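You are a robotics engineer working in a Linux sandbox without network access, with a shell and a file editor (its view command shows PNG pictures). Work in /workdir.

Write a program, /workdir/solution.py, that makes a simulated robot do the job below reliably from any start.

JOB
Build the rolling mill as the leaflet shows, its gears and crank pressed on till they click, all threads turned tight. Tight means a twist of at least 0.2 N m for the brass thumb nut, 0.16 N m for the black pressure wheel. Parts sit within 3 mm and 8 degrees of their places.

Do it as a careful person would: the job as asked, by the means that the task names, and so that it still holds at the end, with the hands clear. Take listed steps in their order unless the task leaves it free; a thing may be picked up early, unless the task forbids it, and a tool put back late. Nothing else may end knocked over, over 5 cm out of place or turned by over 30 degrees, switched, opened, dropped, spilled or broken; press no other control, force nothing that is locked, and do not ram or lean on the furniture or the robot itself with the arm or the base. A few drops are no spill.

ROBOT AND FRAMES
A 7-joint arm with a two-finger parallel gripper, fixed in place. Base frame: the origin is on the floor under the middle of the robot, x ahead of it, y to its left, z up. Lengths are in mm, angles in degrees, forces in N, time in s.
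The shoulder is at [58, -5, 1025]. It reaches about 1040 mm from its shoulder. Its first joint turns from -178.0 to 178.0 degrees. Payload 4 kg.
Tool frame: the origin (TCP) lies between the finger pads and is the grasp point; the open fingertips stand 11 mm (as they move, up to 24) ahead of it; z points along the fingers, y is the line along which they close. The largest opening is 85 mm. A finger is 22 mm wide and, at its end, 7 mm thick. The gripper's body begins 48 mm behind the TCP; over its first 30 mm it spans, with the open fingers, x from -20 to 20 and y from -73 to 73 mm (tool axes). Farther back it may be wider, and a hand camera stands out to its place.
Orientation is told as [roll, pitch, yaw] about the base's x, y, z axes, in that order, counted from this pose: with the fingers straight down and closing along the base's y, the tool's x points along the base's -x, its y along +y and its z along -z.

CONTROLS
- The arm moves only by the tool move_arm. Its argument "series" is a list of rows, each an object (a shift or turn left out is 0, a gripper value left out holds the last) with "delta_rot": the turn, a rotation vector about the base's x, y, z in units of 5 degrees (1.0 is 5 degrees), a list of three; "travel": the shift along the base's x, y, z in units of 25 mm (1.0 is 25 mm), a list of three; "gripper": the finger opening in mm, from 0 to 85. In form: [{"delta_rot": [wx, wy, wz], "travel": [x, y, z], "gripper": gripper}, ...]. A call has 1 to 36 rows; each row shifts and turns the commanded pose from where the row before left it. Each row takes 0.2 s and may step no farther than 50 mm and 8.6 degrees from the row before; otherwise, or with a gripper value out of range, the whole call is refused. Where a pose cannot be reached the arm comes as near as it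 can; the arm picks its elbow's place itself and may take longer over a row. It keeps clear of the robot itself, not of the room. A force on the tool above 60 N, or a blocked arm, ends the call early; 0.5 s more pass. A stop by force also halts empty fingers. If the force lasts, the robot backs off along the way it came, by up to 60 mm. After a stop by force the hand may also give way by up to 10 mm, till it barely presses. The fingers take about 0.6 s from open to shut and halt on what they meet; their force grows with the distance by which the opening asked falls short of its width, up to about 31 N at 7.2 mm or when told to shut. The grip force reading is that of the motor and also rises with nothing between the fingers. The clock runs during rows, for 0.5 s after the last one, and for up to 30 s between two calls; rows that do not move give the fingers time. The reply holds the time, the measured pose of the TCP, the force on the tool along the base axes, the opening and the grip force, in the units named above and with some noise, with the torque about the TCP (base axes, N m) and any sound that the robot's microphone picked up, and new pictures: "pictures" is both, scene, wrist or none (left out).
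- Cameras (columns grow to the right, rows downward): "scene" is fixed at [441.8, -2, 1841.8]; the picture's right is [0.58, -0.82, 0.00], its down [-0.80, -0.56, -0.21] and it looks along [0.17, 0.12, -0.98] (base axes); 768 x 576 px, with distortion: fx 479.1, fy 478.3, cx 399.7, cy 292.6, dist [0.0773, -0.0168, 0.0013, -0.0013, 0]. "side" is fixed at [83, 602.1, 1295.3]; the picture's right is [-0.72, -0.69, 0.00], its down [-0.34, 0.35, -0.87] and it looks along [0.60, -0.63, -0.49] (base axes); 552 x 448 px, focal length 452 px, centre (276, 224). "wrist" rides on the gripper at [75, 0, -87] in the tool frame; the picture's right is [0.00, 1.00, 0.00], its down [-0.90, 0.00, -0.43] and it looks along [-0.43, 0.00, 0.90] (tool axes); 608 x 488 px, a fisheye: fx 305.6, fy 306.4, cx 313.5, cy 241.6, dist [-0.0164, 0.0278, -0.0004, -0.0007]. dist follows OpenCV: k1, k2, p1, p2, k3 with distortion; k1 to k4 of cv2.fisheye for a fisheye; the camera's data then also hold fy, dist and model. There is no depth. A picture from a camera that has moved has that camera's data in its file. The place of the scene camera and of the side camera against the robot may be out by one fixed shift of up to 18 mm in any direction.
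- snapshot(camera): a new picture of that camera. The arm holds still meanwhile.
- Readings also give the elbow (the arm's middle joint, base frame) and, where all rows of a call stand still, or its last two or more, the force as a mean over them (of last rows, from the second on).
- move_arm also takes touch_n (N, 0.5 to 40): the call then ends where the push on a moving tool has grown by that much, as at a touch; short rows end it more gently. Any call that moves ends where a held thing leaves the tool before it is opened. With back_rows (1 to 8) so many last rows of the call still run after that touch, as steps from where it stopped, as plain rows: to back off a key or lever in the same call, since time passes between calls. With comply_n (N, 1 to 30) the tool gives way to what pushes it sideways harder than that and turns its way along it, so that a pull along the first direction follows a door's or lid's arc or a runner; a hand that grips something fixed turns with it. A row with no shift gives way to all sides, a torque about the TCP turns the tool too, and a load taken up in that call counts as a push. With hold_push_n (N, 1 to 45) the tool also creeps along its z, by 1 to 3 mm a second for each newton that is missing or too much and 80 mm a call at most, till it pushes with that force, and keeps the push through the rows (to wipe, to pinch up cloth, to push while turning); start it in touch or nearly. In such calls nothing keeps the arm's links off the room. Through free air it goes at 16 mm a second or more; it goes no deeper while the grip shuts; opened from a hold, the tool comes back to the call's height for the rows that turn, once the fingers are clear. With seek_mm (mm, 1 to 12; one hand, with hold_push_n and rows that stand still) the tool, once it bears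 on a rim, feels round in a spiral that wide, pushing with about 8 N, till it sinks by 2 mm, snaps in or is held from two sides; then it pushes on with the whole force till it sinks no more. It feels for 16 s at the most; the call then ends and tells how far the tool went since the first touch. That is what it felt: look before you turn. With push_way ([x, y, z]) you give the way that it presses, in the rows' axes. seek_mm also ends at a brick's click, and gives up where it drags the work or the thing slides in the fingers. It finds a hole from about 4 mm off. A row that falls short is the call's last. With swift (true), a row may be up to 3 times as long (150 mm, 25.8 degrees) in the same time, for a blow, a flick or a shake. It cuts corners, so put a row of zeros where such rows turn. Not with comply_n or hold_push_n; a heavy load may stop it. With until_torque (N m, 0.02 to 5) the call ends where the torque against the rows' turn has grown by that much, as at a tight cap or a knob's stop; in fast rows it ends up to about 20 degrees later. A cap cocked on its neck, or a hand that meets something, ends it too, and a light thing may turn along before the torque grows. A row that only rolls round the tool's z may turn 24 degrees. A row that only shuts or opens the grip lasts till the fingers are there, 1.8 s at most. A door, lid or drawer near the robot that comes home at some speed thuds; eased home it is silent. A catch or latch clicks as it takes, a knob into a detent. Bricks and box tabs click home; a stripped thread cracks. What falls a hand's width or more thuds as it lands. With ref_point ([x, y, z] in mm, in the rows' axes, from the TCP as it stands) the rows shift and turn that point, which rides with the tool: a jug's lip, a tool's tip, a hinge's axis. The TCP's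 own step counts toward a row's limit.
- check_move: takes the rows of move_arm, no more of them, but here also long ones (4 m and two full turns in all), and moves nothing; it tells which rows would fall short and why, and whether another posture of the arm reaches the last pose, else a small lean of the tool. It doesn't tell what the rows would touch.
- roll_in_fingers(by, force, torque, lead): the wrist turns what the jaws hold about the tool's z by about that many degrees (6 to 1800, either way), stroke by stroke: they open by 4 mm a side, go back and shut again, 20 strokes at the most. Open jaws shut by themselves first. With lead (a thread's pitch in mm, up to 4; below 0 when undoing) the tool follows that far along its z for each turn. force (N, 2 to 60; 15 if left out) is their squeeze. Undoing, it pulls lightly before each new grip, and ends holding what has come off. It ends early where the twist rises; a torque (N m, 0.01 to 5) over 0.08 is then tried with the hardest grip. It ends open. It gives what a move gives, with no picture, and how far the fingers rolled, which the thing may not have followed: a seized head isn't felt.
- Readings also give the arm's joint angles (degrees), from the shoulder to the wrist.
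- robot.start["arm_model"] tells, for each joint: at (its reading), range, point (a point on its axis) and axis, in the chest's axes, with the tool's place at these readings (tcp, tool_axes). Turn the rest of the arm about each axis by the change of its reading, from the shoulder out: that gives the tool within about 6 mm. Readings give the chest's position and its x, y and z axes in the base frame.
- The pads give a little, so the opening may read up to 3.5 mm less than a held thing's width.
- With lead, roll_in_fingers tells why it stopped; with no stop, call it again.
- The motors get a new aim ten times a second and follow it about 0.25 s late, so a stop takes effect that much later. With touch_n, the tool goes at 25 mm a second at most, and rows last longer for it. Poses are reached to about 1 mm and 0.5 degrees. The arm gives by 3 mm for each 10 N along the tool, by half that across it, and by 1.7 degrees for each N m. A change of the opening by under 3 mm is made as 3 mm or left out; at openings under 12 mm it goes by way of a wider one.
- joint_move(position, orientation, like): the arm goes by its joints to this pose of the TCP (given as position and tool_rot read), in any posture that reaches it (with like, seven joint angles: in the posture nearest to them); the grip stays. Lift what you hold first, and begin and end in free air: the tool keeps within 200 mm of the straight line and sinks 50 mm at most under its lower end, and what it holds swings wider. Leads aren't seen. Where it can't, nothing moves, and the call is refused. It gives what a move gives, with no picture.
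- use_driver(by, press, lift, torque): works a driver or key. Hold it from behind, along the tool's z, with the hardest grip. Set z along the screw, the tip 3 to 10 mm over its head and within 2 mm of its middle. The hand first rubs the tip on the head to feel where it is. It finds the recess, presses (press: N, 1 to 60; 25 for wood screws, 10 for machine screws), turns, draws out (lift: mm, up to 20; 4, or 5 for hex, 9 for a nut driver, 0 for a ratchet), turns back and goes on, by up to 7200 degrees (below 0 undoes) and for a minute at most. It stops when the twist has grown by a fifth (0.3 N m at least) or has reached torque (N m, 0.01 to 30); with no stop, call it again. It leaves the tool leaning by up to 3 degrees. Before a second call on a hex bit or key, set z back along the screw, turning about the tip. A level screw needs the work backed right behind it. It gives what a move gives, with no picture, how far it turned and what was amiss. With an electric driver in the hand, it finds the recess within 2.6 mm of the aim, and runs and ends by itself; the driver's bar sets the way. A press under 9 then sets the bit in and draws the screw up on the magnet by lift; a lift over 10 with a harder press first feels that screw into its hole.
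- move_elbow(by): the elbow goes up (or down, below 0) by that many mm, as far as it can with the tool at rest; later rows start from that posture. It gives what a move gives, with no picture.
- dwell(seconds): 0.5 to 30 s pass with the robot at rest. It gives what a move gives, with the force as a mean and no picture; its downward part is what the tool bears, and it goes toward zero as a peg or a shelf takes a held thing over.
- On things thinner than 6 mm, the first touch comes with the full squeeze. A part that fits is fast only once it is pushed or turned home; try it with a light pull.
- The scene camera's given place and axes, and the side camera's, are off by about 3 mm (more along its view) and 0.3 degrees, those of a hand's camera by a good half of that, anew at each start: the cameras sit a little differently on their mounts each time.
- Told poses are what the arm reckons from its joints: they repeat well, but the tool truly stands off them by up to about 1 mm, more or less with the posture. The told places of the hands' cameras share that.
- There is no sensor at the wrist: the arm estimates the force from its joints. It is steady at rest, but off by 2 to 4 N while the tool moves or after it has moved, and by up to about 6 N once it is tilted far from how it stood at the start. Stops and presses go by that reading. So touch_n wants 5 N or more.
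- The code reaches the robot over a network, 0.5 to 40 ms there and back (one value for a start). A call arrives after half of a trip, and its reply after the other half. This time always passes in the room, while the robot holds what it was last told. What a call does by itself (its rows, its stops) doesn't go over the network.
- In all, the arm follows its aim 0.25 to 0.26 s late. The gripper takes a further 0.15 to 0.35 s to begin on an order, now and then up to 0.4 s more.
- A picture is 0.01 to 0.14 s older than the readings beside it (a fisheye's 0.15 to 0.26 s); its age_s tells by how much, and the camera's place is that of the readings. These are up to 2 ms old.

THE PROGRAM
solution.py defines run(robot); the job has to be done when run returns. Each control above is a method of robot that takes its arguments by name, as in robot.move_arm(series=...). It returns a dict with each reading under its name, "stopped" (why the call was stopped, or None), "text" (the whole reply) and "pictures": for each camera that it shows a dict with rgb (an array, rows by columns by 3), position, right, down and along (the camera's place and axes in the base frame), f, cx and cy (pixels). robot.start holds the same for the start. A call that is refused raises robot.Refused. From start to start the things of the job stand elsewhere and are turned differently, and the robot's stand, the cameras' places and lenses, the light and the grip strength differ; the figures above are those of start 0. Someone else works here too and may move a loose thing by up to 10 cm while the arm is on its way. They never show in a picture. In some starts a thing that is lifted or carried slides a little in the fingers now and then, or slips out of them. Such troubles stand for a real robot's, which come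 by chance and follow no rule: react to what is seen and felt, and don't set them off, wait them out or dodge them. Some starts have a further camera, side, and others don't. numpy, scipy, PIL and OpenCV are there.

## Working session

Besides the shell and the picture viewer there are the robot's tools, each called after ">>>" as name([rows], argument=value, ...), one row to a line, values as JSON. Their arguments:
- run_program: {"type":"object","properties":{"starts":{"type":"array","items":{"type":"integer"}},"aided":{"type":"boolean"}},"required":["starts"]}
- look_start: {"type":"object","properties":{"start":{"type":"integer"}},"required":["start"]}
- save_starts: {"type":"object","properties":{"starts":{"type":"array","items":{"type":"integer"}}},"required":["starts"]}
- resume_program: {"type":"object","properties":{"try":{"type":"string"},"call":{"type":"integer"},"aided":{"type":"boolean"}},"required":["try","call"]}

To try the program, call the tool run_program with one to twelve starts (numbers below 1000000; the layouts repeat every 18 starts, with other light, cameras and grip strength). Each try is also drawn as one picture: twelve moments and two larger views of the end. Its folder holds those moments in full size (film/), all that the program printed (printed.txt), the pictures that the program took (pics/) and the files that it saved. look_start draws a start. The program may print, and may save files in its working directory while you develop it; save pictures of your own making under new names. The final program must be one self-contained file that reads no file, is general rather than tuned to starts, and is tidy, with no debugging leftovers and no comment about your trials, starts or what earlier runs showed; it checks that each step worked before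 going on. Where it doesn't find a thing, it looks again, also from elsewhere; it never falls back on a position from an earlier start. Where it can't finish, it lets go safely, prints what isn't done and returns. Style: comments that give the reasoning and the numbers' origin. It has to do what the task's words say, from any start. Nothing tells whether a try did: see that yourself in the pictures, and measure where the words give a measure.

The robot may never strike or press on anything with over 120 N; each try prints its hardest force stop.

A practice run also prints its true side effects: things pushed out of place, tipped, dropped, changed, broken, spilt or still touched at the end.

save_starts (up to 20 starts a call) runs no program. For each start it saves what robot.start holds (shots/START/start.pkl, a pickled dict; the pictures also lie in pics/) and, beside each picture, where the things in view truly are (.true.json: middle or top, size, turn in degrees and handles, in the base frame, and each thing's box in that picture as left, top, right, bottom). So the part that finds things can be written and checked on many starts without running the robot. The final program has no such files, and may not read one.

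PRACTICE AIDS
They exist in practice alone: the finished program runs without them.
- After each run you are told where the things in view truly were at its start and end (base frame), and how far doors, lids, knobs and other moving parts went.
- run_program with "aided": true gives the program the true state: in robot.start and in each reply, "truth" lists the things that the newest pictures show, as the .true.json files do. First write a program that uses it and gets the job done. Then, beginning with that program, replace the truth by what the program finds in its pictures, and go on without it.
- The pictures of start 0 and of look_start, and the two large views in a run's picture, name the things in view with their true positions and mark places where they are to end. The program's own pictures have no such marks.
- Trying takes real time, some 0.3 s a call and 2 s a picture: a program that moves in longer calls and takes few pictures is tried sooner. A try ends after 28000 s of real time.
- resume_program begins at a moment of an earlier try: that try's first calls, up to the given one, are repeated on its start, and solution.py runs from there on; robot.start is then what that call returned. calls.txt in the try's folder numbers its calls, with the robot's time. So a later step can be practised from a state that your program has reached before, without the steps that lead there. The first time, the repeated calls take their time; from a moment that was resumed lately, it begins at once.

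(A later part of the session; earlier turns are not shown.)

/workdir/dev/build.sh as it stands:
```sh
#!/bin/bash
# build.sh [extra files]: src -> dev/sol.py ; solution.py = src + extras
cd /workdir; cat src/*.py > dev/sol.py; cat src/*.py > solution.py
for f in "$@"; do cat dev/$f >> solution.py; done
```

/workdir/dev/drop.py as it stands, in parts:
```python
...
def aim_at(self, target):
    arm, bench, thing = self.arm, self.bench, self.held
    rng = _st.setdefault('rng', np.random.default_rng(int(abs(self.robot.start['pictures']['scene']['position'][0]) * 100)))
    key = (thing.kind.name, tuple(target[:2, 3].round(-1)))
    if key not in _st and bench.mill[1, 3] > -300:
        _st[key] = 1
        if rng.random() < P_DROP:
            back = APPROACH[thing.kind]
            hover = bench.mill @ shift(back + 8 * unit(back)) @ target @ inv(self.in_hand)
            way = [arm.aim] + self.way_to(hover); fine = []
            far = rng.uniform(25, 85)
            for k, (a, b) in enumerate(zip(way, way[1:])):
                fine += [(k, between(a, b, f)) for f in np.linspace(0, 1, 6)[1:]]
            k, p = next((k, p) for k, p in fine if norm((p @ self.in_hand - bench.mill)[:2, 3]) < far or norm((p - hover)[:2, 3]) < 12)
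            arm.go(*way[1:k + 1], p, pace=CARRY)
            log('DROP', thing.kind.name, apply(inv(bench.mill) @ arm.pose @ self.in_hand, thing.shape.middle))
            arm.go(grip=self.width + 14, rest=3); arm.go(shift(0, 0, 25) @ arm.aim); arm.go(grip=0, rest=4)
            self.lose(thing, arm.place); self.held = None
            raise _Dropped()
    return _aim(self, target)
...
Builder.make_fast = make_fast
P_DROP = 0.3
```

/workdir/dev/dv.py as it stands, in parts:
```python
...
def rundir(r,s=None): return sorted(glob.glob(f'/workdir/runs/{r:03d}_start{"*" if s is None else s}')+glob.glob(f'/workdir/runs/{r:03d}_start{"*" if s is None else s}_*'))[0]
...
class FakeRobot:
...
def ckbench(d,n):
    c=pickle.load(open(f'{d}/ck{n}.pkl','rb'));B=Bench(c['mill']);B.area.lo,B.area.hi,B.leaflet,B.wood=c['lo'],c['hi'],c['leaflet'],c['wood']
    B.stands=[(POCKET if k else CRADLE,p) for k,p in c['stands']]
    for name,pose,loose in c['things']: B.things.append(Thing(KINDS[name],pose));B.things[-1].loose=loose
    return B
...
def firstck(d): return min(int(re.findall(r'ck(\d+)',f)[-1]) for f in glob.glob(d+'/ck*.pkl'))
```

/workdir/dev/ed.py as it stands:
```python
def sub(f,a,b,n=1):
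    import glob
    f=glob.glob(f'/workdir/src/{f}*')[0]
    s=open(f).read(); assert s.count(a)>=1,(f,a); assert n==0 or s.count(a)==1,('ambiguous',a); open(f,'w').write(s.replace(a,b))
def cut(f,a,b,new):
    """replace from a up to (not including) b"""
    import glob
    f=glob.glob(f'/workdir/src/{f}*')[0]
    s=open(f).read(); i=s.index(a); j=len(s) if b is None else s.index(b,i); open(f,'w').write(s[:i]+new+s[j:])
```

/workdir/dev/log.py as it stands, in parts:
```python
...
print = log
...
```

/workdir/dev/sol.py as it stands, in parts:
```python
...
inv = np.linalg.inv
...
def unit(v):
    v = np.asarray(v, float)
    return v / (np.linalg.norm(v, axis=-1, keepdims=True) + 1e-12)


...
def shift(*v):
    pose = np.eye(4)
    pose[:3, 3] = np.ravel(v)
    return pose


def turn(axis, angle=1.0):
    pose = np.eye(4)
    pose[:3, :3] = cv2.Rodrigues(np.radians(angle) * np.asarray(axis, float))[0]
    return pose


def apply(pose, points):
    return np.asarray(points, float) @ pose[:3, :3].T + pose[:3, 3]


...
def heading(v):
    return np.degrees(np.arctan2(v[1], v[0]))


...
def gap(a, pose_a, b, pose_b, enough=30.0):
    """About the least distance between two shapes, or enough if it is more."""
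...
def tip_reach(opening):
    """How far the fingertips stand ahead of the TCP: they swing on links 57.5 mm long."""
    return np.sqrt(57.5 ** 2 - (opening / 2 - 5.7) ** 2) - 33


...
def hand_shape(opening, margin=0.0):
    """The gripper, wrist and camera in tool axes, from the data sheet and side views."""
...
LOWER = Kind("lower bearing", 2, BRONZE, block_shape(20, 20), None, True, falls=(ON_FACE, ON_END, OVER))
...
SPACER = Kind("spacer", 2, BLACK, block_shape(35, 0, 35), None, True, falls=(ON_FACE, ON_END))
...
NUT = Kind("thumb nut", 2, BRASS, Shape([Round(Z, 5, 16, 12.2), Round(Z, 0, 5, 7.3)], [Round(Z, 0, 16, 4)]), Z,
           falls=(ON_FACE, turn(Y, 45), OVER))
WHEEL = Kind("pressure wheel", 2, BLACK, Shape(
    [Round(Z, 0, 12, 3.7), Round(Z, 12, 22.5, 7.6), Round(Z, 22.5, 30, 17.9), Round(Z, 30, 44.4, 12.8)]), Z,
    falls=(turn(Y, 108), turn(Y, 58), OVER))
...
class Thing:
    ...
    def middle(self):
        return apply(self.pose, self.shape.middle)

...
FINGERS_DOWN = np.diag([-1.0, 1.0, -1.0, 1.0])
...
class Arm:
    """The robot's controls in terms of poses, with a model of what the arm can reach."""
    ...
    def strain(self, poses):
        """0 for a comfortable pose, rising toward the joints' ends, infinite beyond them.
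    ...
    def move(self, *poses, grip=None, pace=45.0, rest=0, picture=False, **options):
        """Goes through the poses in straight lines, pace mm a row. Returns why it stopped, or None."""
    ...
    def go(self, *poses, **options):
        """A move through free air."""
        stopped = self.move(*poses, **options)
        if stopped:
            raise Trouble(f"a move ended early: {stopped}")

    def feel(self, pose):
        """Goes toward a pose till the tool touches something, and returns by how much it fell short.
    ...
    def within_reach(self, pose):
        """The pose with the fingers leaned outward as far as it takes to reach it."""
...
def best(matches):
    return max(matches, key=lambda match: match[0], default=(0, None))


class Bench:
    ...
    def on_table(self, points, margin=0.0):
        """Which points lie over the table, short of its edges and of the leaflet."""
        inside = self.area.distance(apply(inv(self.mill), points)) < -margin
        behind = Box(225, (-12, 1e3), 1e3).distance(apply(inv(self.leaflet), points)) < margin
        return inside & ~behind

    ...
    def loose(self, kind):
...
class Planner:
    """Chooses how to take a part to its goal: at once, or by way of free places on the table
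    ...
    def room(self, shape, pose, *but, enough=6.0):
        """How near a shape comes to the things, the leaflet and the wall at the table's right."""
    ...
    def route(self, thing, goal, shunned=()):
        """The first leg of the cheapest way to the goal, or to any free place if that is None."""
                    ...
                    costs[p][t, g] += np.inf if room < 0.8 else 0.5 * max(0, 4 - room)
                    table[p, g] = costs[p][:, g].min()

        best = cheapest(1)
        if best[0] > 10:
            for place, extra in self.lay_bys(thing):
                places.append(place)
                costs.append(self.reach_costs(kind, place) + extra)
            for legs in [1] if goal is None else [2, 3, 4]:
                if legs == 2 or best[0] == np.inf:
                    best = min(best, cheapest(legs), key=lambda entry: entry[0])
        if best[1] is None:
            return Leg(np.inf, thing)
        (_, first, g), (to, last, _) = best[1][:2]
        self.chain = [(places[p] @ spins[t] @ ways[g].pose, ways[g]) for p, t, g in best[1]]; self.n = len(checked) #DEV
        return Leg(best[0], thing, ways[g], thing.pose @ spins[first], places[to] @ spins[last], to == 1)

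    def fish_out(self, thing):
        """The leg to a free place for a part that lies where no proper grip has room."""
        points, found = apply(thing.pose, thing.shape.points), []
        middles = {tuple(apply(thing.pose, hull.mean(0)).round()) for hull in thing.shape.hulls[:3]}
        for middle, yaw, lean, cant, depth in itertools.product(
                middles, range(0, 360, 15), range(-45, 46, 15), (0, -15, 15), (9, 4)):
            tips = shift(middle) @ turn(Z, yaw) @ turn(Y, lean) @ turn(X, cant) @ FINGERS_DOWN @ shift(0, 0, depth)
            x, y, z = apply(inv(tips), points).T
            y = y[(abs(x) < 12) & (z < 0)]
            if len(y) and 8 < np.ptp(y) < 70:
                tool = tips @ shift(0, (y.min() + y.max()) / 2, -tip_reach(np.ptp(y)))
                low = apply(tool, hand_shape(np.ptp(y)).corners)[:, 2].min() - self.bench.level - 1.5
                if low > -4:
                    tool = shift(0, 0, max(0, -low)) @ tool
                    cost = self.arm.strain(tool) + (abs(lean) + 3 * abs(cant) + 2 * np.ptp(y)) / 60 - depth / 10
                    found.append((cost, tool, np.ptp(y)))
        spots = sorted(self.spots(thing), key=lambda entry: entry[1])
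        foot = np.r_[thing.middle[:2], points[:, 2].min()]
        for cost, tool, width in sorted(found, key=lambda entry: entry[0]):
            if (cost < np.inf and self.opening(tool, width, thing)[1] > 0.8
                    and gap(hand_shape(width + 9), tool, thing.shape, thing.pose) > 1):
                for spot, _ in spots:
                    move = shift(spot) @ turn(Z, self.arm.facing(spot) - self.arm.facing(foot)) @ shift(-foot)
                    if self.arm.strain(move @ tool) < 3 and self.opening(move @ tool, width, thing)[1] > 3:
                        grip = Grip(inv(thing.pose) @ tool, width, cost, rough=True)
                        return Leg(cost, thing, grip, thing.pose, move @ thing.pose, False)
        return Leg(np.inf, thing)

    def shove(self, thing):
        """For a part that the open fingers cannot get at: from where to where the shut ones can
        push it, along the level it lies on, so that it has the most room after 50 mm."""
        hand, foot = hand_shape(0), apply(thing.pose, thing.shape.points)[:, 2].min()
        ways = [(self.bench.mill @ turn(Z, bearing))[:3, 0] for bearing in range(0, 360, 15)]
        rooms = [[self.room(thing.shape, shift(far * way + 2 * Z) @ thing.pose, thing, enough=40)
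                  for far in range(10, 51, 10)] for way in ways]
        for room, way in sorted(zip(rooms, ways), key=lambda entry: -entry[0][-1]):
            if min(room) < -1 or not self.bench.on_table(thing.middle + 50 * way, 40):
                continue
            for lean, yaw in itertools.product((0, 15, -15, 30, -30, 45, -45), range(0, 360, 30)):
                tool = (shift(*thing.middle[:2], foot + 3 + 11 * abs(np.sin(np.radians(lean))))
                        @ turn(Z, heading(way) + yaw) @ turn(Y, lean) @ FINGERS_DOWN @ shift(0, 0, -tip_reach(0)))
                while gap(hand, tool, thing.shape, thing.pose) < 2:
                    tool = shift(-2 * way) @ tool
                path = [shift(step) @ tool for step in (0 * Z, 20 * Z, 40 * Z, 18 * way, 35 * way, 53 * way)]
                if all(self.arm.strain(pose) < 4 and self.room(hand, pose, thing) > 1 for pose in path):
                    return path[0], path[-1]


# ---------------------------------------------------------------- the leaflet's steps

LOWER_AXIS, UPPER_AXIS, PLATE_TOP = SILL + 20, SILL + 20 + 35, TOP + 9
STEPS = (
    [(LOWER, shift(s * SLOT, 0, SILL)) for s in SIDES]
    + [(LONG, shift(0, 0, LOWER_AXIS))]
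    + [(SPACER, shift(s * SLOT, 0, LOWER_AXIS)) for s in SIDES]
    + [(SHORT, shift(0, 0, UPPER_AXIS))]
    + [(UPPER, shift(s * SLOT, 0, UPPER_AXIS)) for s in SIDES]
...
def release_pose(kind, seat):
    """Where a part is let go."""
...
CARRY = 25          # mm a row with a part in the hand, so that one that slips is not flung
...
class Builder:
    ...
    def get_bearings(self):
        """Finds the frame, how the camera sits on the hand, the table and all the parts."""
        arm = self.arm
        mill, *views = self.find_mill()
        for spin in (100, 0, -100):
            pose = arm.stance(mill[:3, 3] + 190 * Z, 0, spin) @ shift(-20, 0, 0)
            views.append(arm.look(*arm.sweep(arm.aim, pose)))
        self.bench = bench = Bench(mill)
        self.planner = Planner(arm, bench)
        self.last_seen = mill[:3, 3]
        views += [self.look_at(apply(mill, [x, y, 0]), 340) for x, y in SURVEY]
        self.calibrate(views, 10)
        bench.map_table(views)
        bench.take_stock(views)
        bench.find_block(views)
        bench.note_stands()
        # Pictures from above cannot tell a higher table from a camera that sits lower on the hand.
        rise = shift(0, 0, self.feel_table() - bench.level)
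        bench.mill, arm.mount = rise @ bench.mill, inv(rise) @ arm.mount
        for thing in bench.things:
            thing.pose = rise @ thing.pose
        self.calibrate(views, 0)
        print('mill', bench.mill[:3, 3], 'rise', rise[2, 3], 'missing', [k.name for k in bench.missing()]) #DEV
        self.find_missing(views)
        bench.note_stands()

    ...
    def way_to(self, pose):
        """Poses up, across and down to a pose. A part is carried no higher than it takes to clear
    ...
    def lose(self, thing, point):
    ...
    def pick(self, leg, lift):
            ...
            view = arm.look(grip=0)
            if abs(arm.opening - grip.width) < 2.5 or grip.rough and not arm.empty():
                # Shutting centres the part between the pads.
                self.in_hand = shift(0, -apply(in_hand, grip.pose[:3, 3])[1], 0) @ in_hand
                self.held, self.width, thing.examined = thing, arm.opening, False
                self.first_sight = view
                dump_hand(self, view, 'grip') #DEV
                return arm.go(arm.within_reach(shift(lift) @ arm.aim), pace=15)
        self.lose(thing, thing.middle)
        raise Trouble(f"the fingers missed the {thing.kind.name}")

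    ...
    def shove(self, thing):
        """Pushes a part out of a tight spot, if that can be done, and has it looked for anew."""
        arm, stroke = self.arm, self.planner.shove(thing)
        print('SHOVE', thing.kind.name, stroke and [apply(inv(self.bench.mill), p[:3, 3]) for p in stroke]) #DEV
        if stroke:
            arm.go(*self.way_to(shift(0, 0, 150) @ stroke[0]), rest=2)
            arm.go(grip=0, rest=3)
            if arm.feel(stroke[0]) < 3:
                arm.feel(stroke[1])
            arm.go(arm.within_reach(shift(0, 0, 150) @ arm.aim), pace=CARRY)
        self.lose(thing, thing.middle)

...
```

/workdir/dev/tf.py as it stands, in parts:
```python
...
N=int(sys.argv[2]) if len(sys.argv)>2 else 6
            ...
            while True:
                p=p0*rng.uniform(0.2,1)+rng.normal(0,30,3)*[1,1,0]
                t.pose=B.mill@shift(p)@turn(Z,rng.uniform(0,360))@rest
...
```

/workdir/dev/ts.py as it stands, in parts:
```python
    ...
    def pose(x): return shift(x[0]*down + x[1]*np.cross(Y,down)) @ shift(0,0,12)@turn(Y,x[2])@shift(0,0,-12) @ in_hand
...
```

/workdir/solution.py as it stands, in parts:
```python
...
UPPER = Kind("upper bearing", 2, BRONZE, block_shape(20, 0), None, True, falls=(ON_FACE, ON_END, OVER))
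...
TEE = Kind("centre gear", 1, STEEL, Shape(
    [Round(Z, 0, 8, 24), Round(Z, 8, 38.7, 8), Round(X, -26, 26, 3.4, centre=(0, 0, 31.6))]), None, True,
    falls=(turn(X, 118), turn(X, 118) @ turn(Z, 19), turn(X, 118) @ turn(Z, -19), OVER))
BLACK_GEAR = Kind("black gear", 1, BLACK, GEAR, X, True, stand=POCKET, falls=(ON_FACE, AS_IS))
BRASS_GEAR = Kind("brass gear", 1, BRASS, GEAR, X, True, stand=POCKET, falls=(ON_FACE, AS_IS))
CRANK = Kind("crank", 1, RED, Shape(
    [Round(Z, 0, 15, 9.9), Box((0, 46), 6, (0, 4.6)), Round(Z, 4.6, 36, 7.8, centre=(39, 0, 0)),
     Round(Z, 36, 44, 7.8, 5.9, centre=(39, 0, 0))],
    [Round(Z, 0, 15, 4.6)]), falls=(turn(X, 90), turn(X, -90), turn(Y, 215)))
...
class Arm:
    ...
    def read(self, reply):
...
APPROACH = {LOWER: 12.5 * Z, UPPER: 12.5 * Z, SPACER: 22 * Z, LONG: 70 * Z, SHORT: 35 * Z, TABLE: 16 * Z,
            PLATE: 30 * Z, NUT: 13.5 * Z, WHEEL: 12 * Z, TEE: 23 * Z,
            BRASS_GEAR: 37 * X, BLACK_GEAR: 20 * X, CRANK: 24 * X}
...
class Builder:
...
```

```bash
cd /workdir/dev; cat > q.py <<'E'
from ed import *
sub('60','''            for legs in [1] if goal is None else [2, 3, 4]:
                if legs == 2 or best[0] == np.inf:
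''','''            for legs in (1, 2, 3, 4):
                if legs <= 2 or best[0] == np.inf:
''')
sub('60','(0, -15, 15), (9, 4)):','(0, -15, 15), (9, 4, 0)):')
cut('60','    def shove(self, thing):',None,'''    def shove(self, thing):
        """For a part that the open fingers cannot get at: a pose for the shut ones, behind it or
        else pressed on its top, and the stroke that takes it to where it has the most room."""
        hand, foot = hand_shape(0), apply(thing.pose, thing.shape.points)[:, 2].min()
        strokes = [50 * (self.bench.mill @ turn(Z, bearing))[:3, 0] for bearing in range(0, 360, 15)]
        rooms = [[self.room(thing.shape, shift(part * stroke + 2 * Z) @ thing.pose, thing, enough=40)
                  for part in (0.2, 0.4, 0.6, 0.8, 1)] for stroke in strokes]
        strokes = [stroke for room, stroke in sorted(zip(rooms, strokes), key=lambda entry: -entry[0][-1])
                   if min(room) > -1 and self.bench.on_table(thing.middle + stroke, 40)]
        for on_top, stroke, lean, yaw in itertools.product(
                (False, True), strokes, (0, 15, -15, 30, -30, 45, -45), range(0, 360, 30)):
            tool = (shift(*thing.middle[:2], foot + 3 + 11 * abs(np.sin(np.radians(lean))))
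                    @ turn(Z, heading(stroke) + yaw) @ turn(Y, lean) @ FINGERS_DOWN @ shift(0, 0, -tip_reach(0)))
            if self.arm.strain(tool) > 4:
                continue
            while gap(hand, tool, thing.shape, thing.pose) < 2:
                tool = shift(Z if on_top else -unit(stroke)) @ tool
            path = [shift(step) @ tool for step in (0 * Z, 20 * Z, 40 * Z, 70 * Z, stroke / 2, stroke)]
            if all(self.arm.strain(pose) < np.inf and self.room(hand, pose, thing) > 1 for pose in path):
                # The arm gives by 3 mm for 10 N.
                return shift(0, 0, -6 * on_top) @ tool, stroke
        return None, None
''')
cut('70','        arm, stroke = self.arm, self.planner.shove(thing)','        self.lose(thing, thing.middle)','''        arm = self.arm
        tool, stroke = self.planner.shove(thing)
        print('SHOVE', thing.kind.name, tool is not None and (apply(inv(self.bench.mill) @ tool, [0, 0, 24]), inv(self.bench.mill)[:3, :3] @ stroke)) #DEV
        if tool is not None:
            arm.go(*self.way_to(arm.within_reach(shift(0, 0, 150) @ tool)), grip=0, rest=3)
            arm.go(shift(0, 0, 70) @ tool, rest=2)
            if arm.feel(tool) < 6:
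                arm.move(shift(stroke) @ arm.aim, touch_n=15)
            arm.go(arm.within_reach(shift(0, 0, 100) @ arm.aim), pace=CARRY)
''')
E
python3 q.py; ./build.sh log.py ck.py; sed -i 's/p=p0\*rng.uniform(0.2,1)+rng.normal(0,30,3)\*\[1,1,0\]/p=p0*rng.uniform(0.2,1)*(len(sys.argv)<4)+rng.normal(0,50,3)*[1,1,0]/' tf.py;  (timeout 570 python3 tf.py lower,upper,spacer,centre,crank 6 near > /tmp/a.txt &  timeout 570 python3 tf.py thumb,pressure,black 6 near > /tmp/b.txt; wait); cat /tmp/a.txt /tmp/b.txt
```

```text
lower bearing 0 ['5/1', '5/1', '8/1', 'fish[-107, 0]', '10/2', '6/1'] 1.3s
lower bearing 1 ['15/2', 'fish[-89, 31]', 'shove[-2, -83]', '15/2', 'fish[-107, 12]', 'fish[84, -65]'] 1.0s
lower bearing 2 ['14/2', '9/1', '15/2', 'fish[-17, -71]', '16/2', '15/2'] 0.7s
lower bearing 3 ['21/3', '23/3', 'shove[-21, -73]', '32/3', 'fish[-111, -13]', '25/3'] 1.8s
upper bearing 0 ['5/1', 'fish[88, 63]', '7/1', '5/1', '7/1', '10/2'] 1.2s
upper bearing 1 ['18/3', 'fish[18, -86]', '14/2', 'fish[32, 94]', 'fish[-15, 87]', '17/3'] 1.0s
upper bearing 2 ['18/3', '15/2', '16/2', '17/2', 'fish[-5, 159]', '15/2'] 0.6s
upper bearing 3 ['22/3', '21/3', 'shove[84, -27]', 'fish[85, -21]', '19/2', '24/3'] 1.8s
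spacer 0 ['10/2', '12/2', '5/1', '5/1', '6/1', '5/1'] 1.4s
spacer 1 ['19/3', '13/2', '18/3', '14/2', '19/3', 'fish[53, -94]'] 0.6s
spacer 2 ['17/3', '13/2', '14/2', '15/2', 'fish[91, 78]', 'fish[85, 32]'] 0.6s
centre gear 0 ['4/1', '5/1', '6/1', '5/1', '5/1', '5/1'] 1.1s
centre gear 1 ['13/2', '17/2', '18/2', '7/1', '10/1', '12/2'] 1.5s
centre gear 2 ['12/2', '7/1', '10/1', '13/2', 'fish[102, 13]', '13/2'] 1.0s
centre gear 3 ['12/2', 'fish[44, 90]', '13/2', '13/2', 'shove[-7, 106]', '9/1'] 3.0s
centre gear 4 ['13/2', '14/2', '13/2', '14/2', '14/2', '14/2'] 0.6s
crank 0 ['12/2', '16/2', '13/2', '12/2', '15/2', '12/2'] 1.2s
crank 1 ['14/2', '22/3', '19/2', 'fish[12, -96]', '23/3', '15/2'] 0.5s
crank 2 ['18/3', '26/3', 'fish[53, 81]', '14/2', '22/3', '18/3'] 0.7s
crank 3 ['23/3', '31/4', '29/4', '27/4', '25/3', '27/4'] 0.5s
thumb nut 0 ['5/1', '5/1', '5/1', '5/1', '6/1', '4/1'] 1.7s
thumb nut 1 ['10/1', '10/1', '7/1', '12/2', '12/2', '12/2'] 1.1s
thumb nut 2 ['6/1', 'shove[80, 36]', '7/1', '7/1', 'shove[94, 60]', '9/1'] 4.1s
thumb nut 3 ['18/2', '18/2', '19/2', '18/2', '20/2', '17/2'] 1.4s
pressure wheel 0 ['4/1', '7/1', '5/1', '6/1', '5/1', '4/1'] 0.9s
pressure wheel 1 ['14/2', '14/2', '12/2', '13/2', '19/2', '12/1'] 1.1s
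pressure wheel 2 ['6/1', '7/1', '8/1', '7/1', '17/2', '6/1'] 0.4s
pressure wheel 3 ['20/2', '18/2', '18/2', '18/2', '17/2', '21/2'] 1.2s
black gear 1 ['11/1', '12/1', '9/1', '9/1', 'fish[-13, 96]', '9/1'] 1.2s
black gear 2 ['9/1', '7/1', '8/1', '7/1', '8/1', '7/1'] 1.0s
```

```bash
cd /workdir/dev; cat > tg.py <<'E'
from dv import *
import time,sys
rng=np.random.default_rng(1)
runs=[(23,19),(23,18),(22,7),(22,12),(20,5),(22,15)]
for kind,z,lo,hi in [(LOWER,16.2,(-20,-25),(20,25)),(SPACER,70.8,(-15,-2),(15,2)),(NUT,70.8,(-15,-60),(15,-45)),(NUT,121,(-35,-30),(35,30)),(WHEEL,121,(-35,-30),(35,30))][int(sys.argv[1])::2]:
    step=min(k for k,(kk,_) in enumerate(STEPS) if kk is kind)
    for ri,rest in enumerate(kind.rests):
        out=[];t0=time.time()
        for r,s in runs:
            d=rundir(r,s);B=ckbench(d,firstck(d));arm=Arm(FakeRobot(s%18));P=Planner(arm,B)
            for kk,seat in STEPS[:step]:
                t=B.loose(kk)[0];t.pose=B.mill@seat;t.loose=False
            t=B.loose(kind)[0]
            for _ in range(3000):
                p=np.r_[rng.uniform(lo,hi),z]
                t.pose=B.mill@shift(p)@turn(Z,rng.uniform(0,360))@shift(apply(rest,kind.shape.middle)*[-1,-1,0])@rest
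                if P.room(t.shape,shift(0,0,1)@t.pose,t)>0.3: break
            leg=P.route(t,B.mill@release_pose(*STEPS[step]))
            out.append(f'{leg.cost:.0f}/{len(P.chain)//2}' if leg.grip else ('fish' if P.fish_out(t).grip else 'shove' if P.shove(t)[0] is not None else 'NONE')+str(p[:2].round().astype(int).tolist()))
        print(kind.name,z,ri,out,f'{(time.time()-t0)/6:.1f}s',flush=True)
E
(timeout 570 python3 tg.py 0 > /tmp/a.txt &  timeout 570 python3 tg.py 1 > /tmp/b.txt; wait); cat /tmp/a.txt /tmp/b.txt
```

```text
lower bearing 16.2 0 ['NONE[0, 23]', 'NONE[13, -5]', 'NONE[-19, 13]', 'NONE[-7, 14]', 'NONE[-2, -18]', 'NONE[-12, -12]'] 4.5s
lower bearing 16.2 1 ['NONE[-9, -1]', 'NONE[-9, -17]', 'NONE[1, -19]', 'NONE[11, 6]', 'NONE[4, -12]', 'NONE[0, 1]'] 3.5s
lower bearing 16.2 2 ['NONE[-14, 16]', 'NONE[11, -15]', 'NONE[-12, -21]', 'NONE[14, 19]', 'NONE[-9, -25]', 'NONE[9, 17]'] 5.1s
lower bearing 16.2 3 ['NONE[-11, 7]', 'NONE[19, -17]', 'NONE[16, -4]', 'NONE[13, 19]', 'NONE[-10, 13]', 'NONE[13, -22]'] 4.3s
thumb nut 70.8 0 ['shove[-10, -54]', '9/1', 'fish[-15, -56]', 'NONE[-12, -51]', 'NONE[7, -50]', 'NONE[11, -51]'] 16.3s
thumb nut 70.8 1 ['fish[-5, -52]', '17/2', '8/1', 'fish[6, -58]', 'NONE[-2, -50]', 'NONE[3, -47]'] 11.9s
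thumb nut 70.8 2 ['fish[-4, -53]', 'fish[-12, -57]', 'fish[-6, -55]', 'NONE[14, -48]', 'NONE[8, -51]', 'NONE[6, -52]'] 23.2s
thumb nut 70.8 3 ['25/3', 'NONE[0, -48]', 'shove[8, -52]', 'shove[14, -54]', '22/2', 'shove[-9, -54]'] 20.4s
pressure wheel 121 0 ['4/1', '4/1', '4/1', '4/1', '4/1', '4/1'] 0.7s
pressure wheel 121 1 ['13/2', '9/1', '15/2', '13/1', '16/2', '13/2'] 1.4s
pressure wheel 121 2 ['7/1', '10/1', '7/1', '6/1', '7/1', '7/1'] 0.3s
pressure wheel 121 3 ['18/2', '17/2', '18/2', '17/2', '17/2', '18/2'] 1.3s
spacer 70.8 0 ['5/1', 'fish[13, -1]', '11/2', 'fish[-14, 1]', '5/1', '5/1'] 1.7s
spacer 70.8 1 ['fish[-9, -1]', '18/3', 'fish[14, 1]', '19/3', 'fish[0, -2]', 'fish[8, 0]'] 1.0s
spacer 70.8 2 ['fish[-14, 0]', '14/2', '14/2', 'fish[-11, 1]', '12/2', 'fish[-9, -2]'] 0.9s
thumb nut 121 0 ['4/1', '4/1', '4/1', '5/1', '5/1', '4/1'] 0.4s
thumb nut 121 1 ['8/1', '10/1', '12/2', '12/2', '12/2', '12/2'] 2.6s
thumb nut 121 2 ['8/1', '8/1', '7/1', '8/1', '7/1', '6/1'] 2.0s
thumb nut 121 3 ['19/2', '19/2', '18/2', '18/2', '18/2', '18/2'] 3.4s
```

```bash
cd /workdir/dev; python3 - <<'E'
s=open('drop.py').read()
s=s.replace("if key not in _st and bench.mill[1, 3] > -300:","if key not in _st:").replace("rng.random() < P_DROP","rng.random() < P_DROP.get(thing.kind, 0)").replace("rng.uniform(25, 85)","rng.uniform(50, 115) if thing.kind is not TEE else rng.uniform(40, 70)")
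s=s.replace("P_DROP = 0.3","P_DROP = {LOWER: .3, UPPER: .3, SPACER: .3, NUT: .4, WHEEL: .4, TEE: .9, CRANK: .6, BRASS_GEAR: .2, BLACK_GEAR: .2}")
open('drop.py','w').write(s)
E
./build.sh log.py ck.py drop.py; python3 -c "import ast;ast.parse(open('/workdir/solution.py').read())"
cat > q.py <<'E'
from dv import *
d=rundir(23,19);b=Builder(FakeRobot(1));B=b.bench=ckbench(d,firstck(d));b.planner=Planner(b.arm,B)
for kind,seat in (STEPS[0],STEPS[1],STEPS[2],STEPS[11],STEPS[16]):
    t=B.loose(kind)[0];leg=b.planner.route(t,B.mill@release_pose(kind,seat));b.held=t;b.in_hand=inv(leg.grip.pose);b.arm.opening=leg.grip.width
    b.arm.aim=shift(0,0,30)@leg.pose@leg.grip.pose;back=APPROACH[kind]
    print(kind.name,[apply(inv(B.mill)@p@b.in_hand,[0,0,0]).round().astype(int).tolist() for p in b.way_to(B.mill@shift(back+8*unit(back))@inv(B.mill)@leg.to@leg.grip.pose)])
E
python3 q.py
```

```text
lower bearing [[-7, -176, 55], [-32, -149, 55], [-57, -122, 55], [-83, -95, 85], [-99, -63, 85], [-113, -30, 85], [-122, 0, 130], [-82, 0, 130], [-42, 0, 130], [-42, 0, 125]]
lower bearing [[-7, -176, 55], [21, -150, 55], [50, -124, 55], [78, -98, 85], [97, -67, 85], [111, -33, 85], [124, 0, 115], [83, 0, 130], [42, 0, 130], [42, 0, 125]]
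long roller [[-254, -5, 72], [-218, -23, 72], [-182, -40, 72], [-145, -57, 72], [-109, -74, 132], [-73, -91, 132], [-36, -108, 132], [0, -125, 102], [0, -83, 177], [0, -42, 177], [0, 0, 177], [0, 0, 132]]
thumb nut [[-115, -114, 55], [-110, -105, 55], [-105, -97, 55], [-100, -88, 70], [-92, -77, 160], [-67, -56, 160], [-42, -35, 160], [-42, -35, 150]]
brass gear [[50, -121, 72], [80, -93, 72], [106, -61, 87], [119, -21, 87], [105, 0, 87], [105, 0, 54]]
```

>>> run_program(starts=[72,73,75,76,78,79,81,84,86,88], aided=true)

```text
start 72: the program ran to its end; ended at 1058 s after 385 calls; force stops 0; side effects: none; picture: runs/024_start72/film.png
truly, at the start (base frame, mm): 
truly, at the end (base frame, mm): bronze bearing middle [682.0, 67.0, 784.0], turned 135.0 degrees; black spacer block middle [682.0, 67.0, 811.0], turned 135.0 degrees; bronze bearing middle [623.0, 126.0, 839.0], turned -45.0 degrees; steel feed table middle [632.0, 72.0, 778.0], turned 135.0 degrees; bronze bearing middle [623.0, 127.0, 784.0], turned 135.0 degrees; black spacer block middle [623.0, 127.0, 811.0], turned -45.0 degrees; bronze bearing middle [682.0, 67.0, 839.0], turned -45.0 degrees; steel feed table middle [685.0, 128.0, 806.0], turned -46.0 degrees; long steel roll middle [663.0, 86.0, 794.0], turned 45.0 degrees; short steel roll middle [658.0, 92.0, 829.0], turned 45.0 degrees; green mill bridge middle [652.0, 97.0, 870.0], turned -45.0 degrees; silver handle wheel middle [652.0, 97.0, 890.0], turned 135.0 degrees; brass thumb nut middle [598.0, 102.0, 876.0], turned -19.0 degrees; brass thumb nut middle [707.0, 92.0, 876.0], turned 22.0 degrees; black pressure wheel middle [622.0, 126.0, 876.0], turned -50.0 degrees; black pressure wheel middle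 [682.0, 67.0, 876.0], turned -71.0 degrees

start 73: the program ran to its end; ended at 1470 s after 554 calls; force stops 0; side effects: none; picture: runs/024_start73/film.png
truly, at the start (base frame, mm): 
truly, at the end (base frame, mm): bronze bearing middle [517.0, 303.0, 784.0], turned -44.0 degrees; black spacer block middle [576.0, 244.0, 811.0], turned -45.0 degrees; bronze bearing middle [517.0, 303.0, 839.0], turned -45.0 degrees; steel feed table middle [578.0, 306.0, 806.0], turned 135.0 degrees; bronze bearing middle [577.0, 244.0, 784.0], turned 135.0 degrees; black spacer block middle [517.0, 304.0, 811.0], turned 135.0 degrees; bronze bearing middle [576.0, 244.0, 839.0], turned -47.0 degrees; steel feed table middle [515.0, 242.0, 806.0], turned 135.0 degrees; long steel roll middle [557.0, 263.0, 794.0], turned 45.0 degrees; short steel roll middle [551.0, 269.0, 829.0], turned 45.0 degrees; green mill bridge middle [546.0, 274.0, 870.0], turned 135.0 degrees; silver handle wheel middle [546.0, 274.0, 890.0], turned 135.0 degrees; brass thumb nut middle [492.0, 279.0, 876.0], turned 165.0 degrees; brass thumb nut middle [601.0, 269.0, 876.0], turned 31.0 degrees; black pressure wheel middle [576.0, 244.0, 876.0], turned 41.0 degrees; black pressure wheel middle [516.0, 304.0, 876.0], turned 70.0 degrees
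FAILED Trouble('the crank could not be brought to its place')

start 75: the program ran to its end; ended at 1527 s after 597 calls; force stops 0; side effects: none; picture: runs/024_start75/film.png
truly, at the start (base frame, mm): 
truly, at the end (base frame, mm): bronze bearing middle [552.0, 268.0, 784.0], turned 134.0 degrees; black spacer block middle [612.0, 209.0, 811.0], turned -45.0 degrees; bronze bearing middle [552.0, 268.0, 839.0], turned -45.0 degrees; steel feed table middle [550.0, 207.0, 806.0], turned -45.0 degrees; bronze bearing middle [611.0, 209.0, 784.0], turned 136.0 degrees; black spacer block middle [552.0, 269.0, 811.0], turned -45.0 degrees; bronze bearing middle [612.0, 209.0, 839.0], turned -44.0 degrees; steel feed table middle [613.0, 270.0, 806.0], turned -45.0 degrees; long steel roll middle [592.0, 228.0, 794.0], turned 45.0 degrees; short steel roll middle [586.0, 235.0, 829.0], turned -135.0 degrees; green mill bridge middle [582.0, 239.0, 870.0], turned -45.0 degrees; silver handle wheel middle [582.0, 239.0, 890.0], turned -45.0 degrees; brass thumb nut middle [636.0, 234.0, 876.0], turned 77.0 degrees; brass thumb nut middle [527.0, 243.0, 876.0], turned -149.0 degrees; black pressure wheel middle [552.0, 269.0, 876.0], turned -120.0 degrees; black pressure wheel middle [612.0, 209.0, 876.0], turned 77.0 degrees
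FAILED Trouble('the crank could not be brought to its place')

start 76: the program ran to its end; ended at 575 s after 171 calls; force stops 0; side effects: none; picture: runs/024_start76/film.png
truly, at the start (base frame, mm): 
truly, at the end (base frame, mm): 
FAILED Trouble('the spacer could not be brought to its place')

start 78: the program ran to its end; ended at 1482 s after 529 calls; force stops 2, the hardest at 80 N; side effects: mill low1 was dropped, not set down; mill wheel was dropped, not set down; mill high1 was dropped, not set down; mill screw0 was dropped, not set down; picture: runs/024_start78/film.png
truly, at the start (base frame, mm): 
truly, at the end (base frame, mm): black spacer block middle [517.0, 304.0, 811.0], turned -45.0 degrees; bronze bearing middle [517.0, 304.0, 839.0], turned -45.0 degrees; steel feed table middle [578.0, 306.0, 806.0], turned 135.0 degrees; bronze bearing middle [576.0, 244.0, 784.0], turned -45.0 degrees; black spacer block middle [576.0, 244.0, 811.0], turned 135.0 degrees; bronze bearing middle [576.0, 244.0, 839.0], turned 135.0 degrees; steel feed table middle [514.0, 242.0, 806.0], turned 134.0 degrees; long steel roll middle [557.0, 263.0, 794.0], turned 45.0 degrees; short steel roll middle [550.0, 270.0, 829.0], turned 45.0 degrees; green mill bridge middle [546.0, 274.0, 870.0], turned -44.0 degrees; silver handle wheel middle [546.0, 274.0, 890.0], turned -43.0 degrees; brass thumb nut middle [492.0, 279.0, 876.0], turned -49.0 degrees; brass thumb nut middle [601.0, 269.0, 876.0], turned 7.0 degrees; black pressure wheel middle [576.0, 244.0, 876.0], turned 154.0 degrees; black pressure wheel middle [516.0, 303.0, 876.0], turned 70.0 degrees; brass gear middle [589.0, 231.0, 794.0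], turned 45.0 degrees

start 79: the program ran to its end; ended at 486 s after 136 calls; force stops 0; side effects: none; picture: runs/024_start79/film.png
truly, at the start (base frame, mm): 
truly, at the end (base frame, mm): 
FAILED Trouble('the spacer could not be brought to its place')

start 81: the program ran to its end; ended at 711 s after 293 calls; force stops 0; side effects: none; picture: runs/024_start81/film.png
truly, at the start (base frame, mm): 
truly, at the end (base frame, mm): bronze bearing middle [588.0, 162.0, 784.0], turned -45.0 degrees; black spacer block middle [588.0, 162.0, 811.0], turned -45.0 degrees; bronze bearing middle [588.0, 161.0, 839.0], turned -45.0 degrees; steel feed table middle [735.0, -112.0, 745.0], turned -153.0 degrees; bronze bearing middle [647.0, 103.0, 784.0], turned 135.0 degrees; black spacer block middle [647.0, 102.0, 811.0], turned -45.0 degrees; bronze bearing middle [511.0, 149.0, 747.0], turned 37.0 degrees; steel feed table middle [845.0, -118.0, 745.0], turned -63.0 degrees; long steel roll middle [628.0, 121.0, 794.0], turned 45.0 degrees; short steel roll middle [622.0, 127.0, 829.0], turned -134.0 degrees; green mill bridge middle [789.0, 117.0, 758.0], turned 155.0 degrees; silver handle wheel middle [1018.0, 89.0, 759.0], turned -52.0 degrees; brass thumb nut middle [583.0, 268.0, 748.0], turned 145.0 degrees; brass thumb nut middle [710.0, -199.0, 748.0], turned -69.0 degrees; black pressure wheel middle [967.0, -20.0, 758.0], turned -35.0 degrees; black pressure wheel middle [912.0, -223.0, 762.0], turned 89.0 degrees
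FAILED Trouble('the upper bearing could not be brought to its place')

start 84: the program ran to its end; ended at 1332 s after 470 calls; force stops 0; side effects: none; picture: runs/024_start84/film.png
truly, at the start (base frame, mm): 
truly, at the end (base frame, mm): bronze bearing middle [580.0, 99.0, 784.0], turned 90.0 degrees; black spacer block middle [580.0, 99.0, 811.0], turned 90.0 degrees; bronze bearing middle [580.0, 99.0, 839.0], turned -90.0 degrees; steel feed table middle [625.0, 56.0, 806.0], turned -90.0 degrees; bronze bearing middle [580.0, 15.0, 784.0], turned -90.0 degrees; black spacer block middle [580.0, 15.0, 811.0], turned -90.0 degrees; bronze bearing middle [580.0, 15.0, 839.0], turned -90.0 degrees; steel feed table middle [535.0, 56.0, 806.0], turned 90.0 degrees; long steel roll middle [581.0, 42.0, 794.0], turned 0.0 degrees; short steel roll middle [581.0, 51.0, 829.0], turned 180.0 degrees; green mill bridge middle [581.0, 57.0, 870.0], turned -90.0 degrees; silver handle wheel middle [581.0, 57.0, 890.0], turned 87.0 degrees; brass thumb nut middle [545.0, 99.0, 876.0], turned -75.0 degrees; brass thumb nut middle [615.0, 15.0, 876.0], turned -40.0 degrees; black pressure wheel middle [581.0, 15.0, 876.0], turned 33.0 degrees; black pressure wheel middle [580.0, 99.0, 876.0], turned 3.0 degrees

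start 86: the program ran to its end; ended at 1454 s after 519 calls; force stops 0; side effects: none; picture: runs/024_start86/film.png
truly, at the start (base frame, mm): 
truly, at the end (base frame, mm): bronze bearing middle [576.0, 173.0, 784.0], turned -45.0 degrees; black spacer block middle [576.0, 173.0, 811.0], turned 135.0 degrees; bronze bearing middle [517.0, 233.0, 839.0], turned -45.0 degrees; steel feed table middle [578.0, 234.0, 806.0], turned -45.0 degrees; bronze bearing middle [517.0, 233.0, 784.0], turned 135.0 degrees; black spacer block middle [517.0, 233.0, 811.0], turned 136.0 degrees; bronze bearing middle [576.0, 173.0, 839.0], turned -46.0 degrees; steel feed table middle [515.0, 172.0, 806.0], turned -45.0 degrees; long steel roll middle [557.0, 193.0, 794.0], turned -135.0 degrees; short steel roll middle [551.0, 199.0, 829.0], turned -135.0 degrees; green mill bridge middle [547.0, 203.0, 870.0], turned -45.0 degrees; silver handle wheel middle [547.0, 203.0, 890.0], turned 133.0 degrees; brass thumb nut middle [492.0, 208.0, 876.0], turned 73.0 degrees; brass thumb nut middle [601.0, 198.0, 876.0], turned 15.0 degrees; black pressure wheel middle [577.0, 173.0, 876.0], turned 171.0 degrees; black pressure wheel middle [517.0, 233.0, 876.0], turned -59.0 degrees
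FAILED Trouble('the crank could not be brought to its place')

start 88: the program ran to its end; ended at 1518 s after 500 calls; force stops 0; side effects: none; picture: runs/024_start88/film.png
truly, at the start (base frame, mm): 
truly, at the end (base frame, mm): bronze bearing middle [680.0, 199.0, 784.0], turned -89.0 degrees; black spacer block middle [680.0, 115.0, 811.0], turned 90.0 degrees; bronze bearing middle [680.0, 115.0, 839.0], turned -90.0 degrees; steel feed table middle [725.0, 156.0, 806.0], turned -90.0 degrees; bronze bearing middle [680.0, 115.0, 784.0], turned 91.0 degrees; black spacer block middle [680.0, 199.0, 811.0], turned 90.0 degrees; bronze bearing middle [680.0, 199.0, 839.0], turned -90.0 degrees; steel feed table middle [635.0, 157.0, 806.0], turned -90.0 degrees; long steel roll middle [680.0, 140.0, 794.0], turned 180.0 degrees; short steel roll middle [680.0, 151.0, 829.0], turned 180.0 degrees; green mill bridge middle [680.0, 156.0, 870.0], turned 90.0 degrees; silver handle wheel middle [845.0, -251.0, 759.0], turned -17.0 degrees; brass thumb nut middle [715.0, 115.0, 876.0], turned -131.0 degrees; brass thumb nut middle [645.0, 199.0, 876.0], turned -164.0 degrees; black pressure wheel middle [680.0, 114.0, 876.0], turned -86.0 degrees; black pressure wheel middle [680.0, 198.0, 876.0], turned 0.0 degrees
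FAILED Trouble('the centre gear could not be brought to its place')
```

```bash
cd /workdir; ls; wc -l src/*.py; cat dev/build.sh; cat dev/sm.sh; cat dev/lg.sh
```

```text
dev
pics
runs
shots
solution.py
src
src_020
src_023
start0
    12 src/00_head.py
   197 src/10_geom.py
    41 src/20_shapes.py
   125 src/25_parts.py
   210 src/30_view.py
   192 src/40_arm.py
   346 src/50_bench.py
   277 src/60_plan.py
    38 src/65_steps.py
   565 src/70_builder.py
  2003 total
#!/bin/bash
# build.sh [extra files]: src -> dev/sol.py ; solution.py = src + extras
cd /workdir; cat src/*.py > dev/sol.py; cat src/*.py > solution.py
for f in "$@"; do cat dev/$f >> solution.py; done
#!/bin/bash
for d in /workdir/runs/$1*; do echo "== $(basename $d) $(grep -o ' g[0-9][0-9]\.[0-9]' $d/log.txt | sed -n 8p) $(grep 'ck.*end' $d/log.txt | cut -c4-) snaps $(grep -c snap $d/log.txt) $(grep '  turns' $d/log.txt | awk '{printf "%.1f ",$2}')"; grep -E "TROUBLE|thud|ROOM|EXAMINE|FAILED|Error|crack|SLID|DROP|ROUGH|TRAY" $d/log.txt | sed 's/.*heard/heard/; s/\[[0-9., -]*\] \[[0-9., -]*\]//' | cut -c1-${2:-130}; done
#!/bin/bash
cat /workdir/runs/$1*/log.txt | grep -v "way h" | sed 's/the force on the tool changed.*/TOUCH/; s/ T\[[^]]*\]//; s/; the commanded pose is now the measured one//' | cut -c1-${2:-260}
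```

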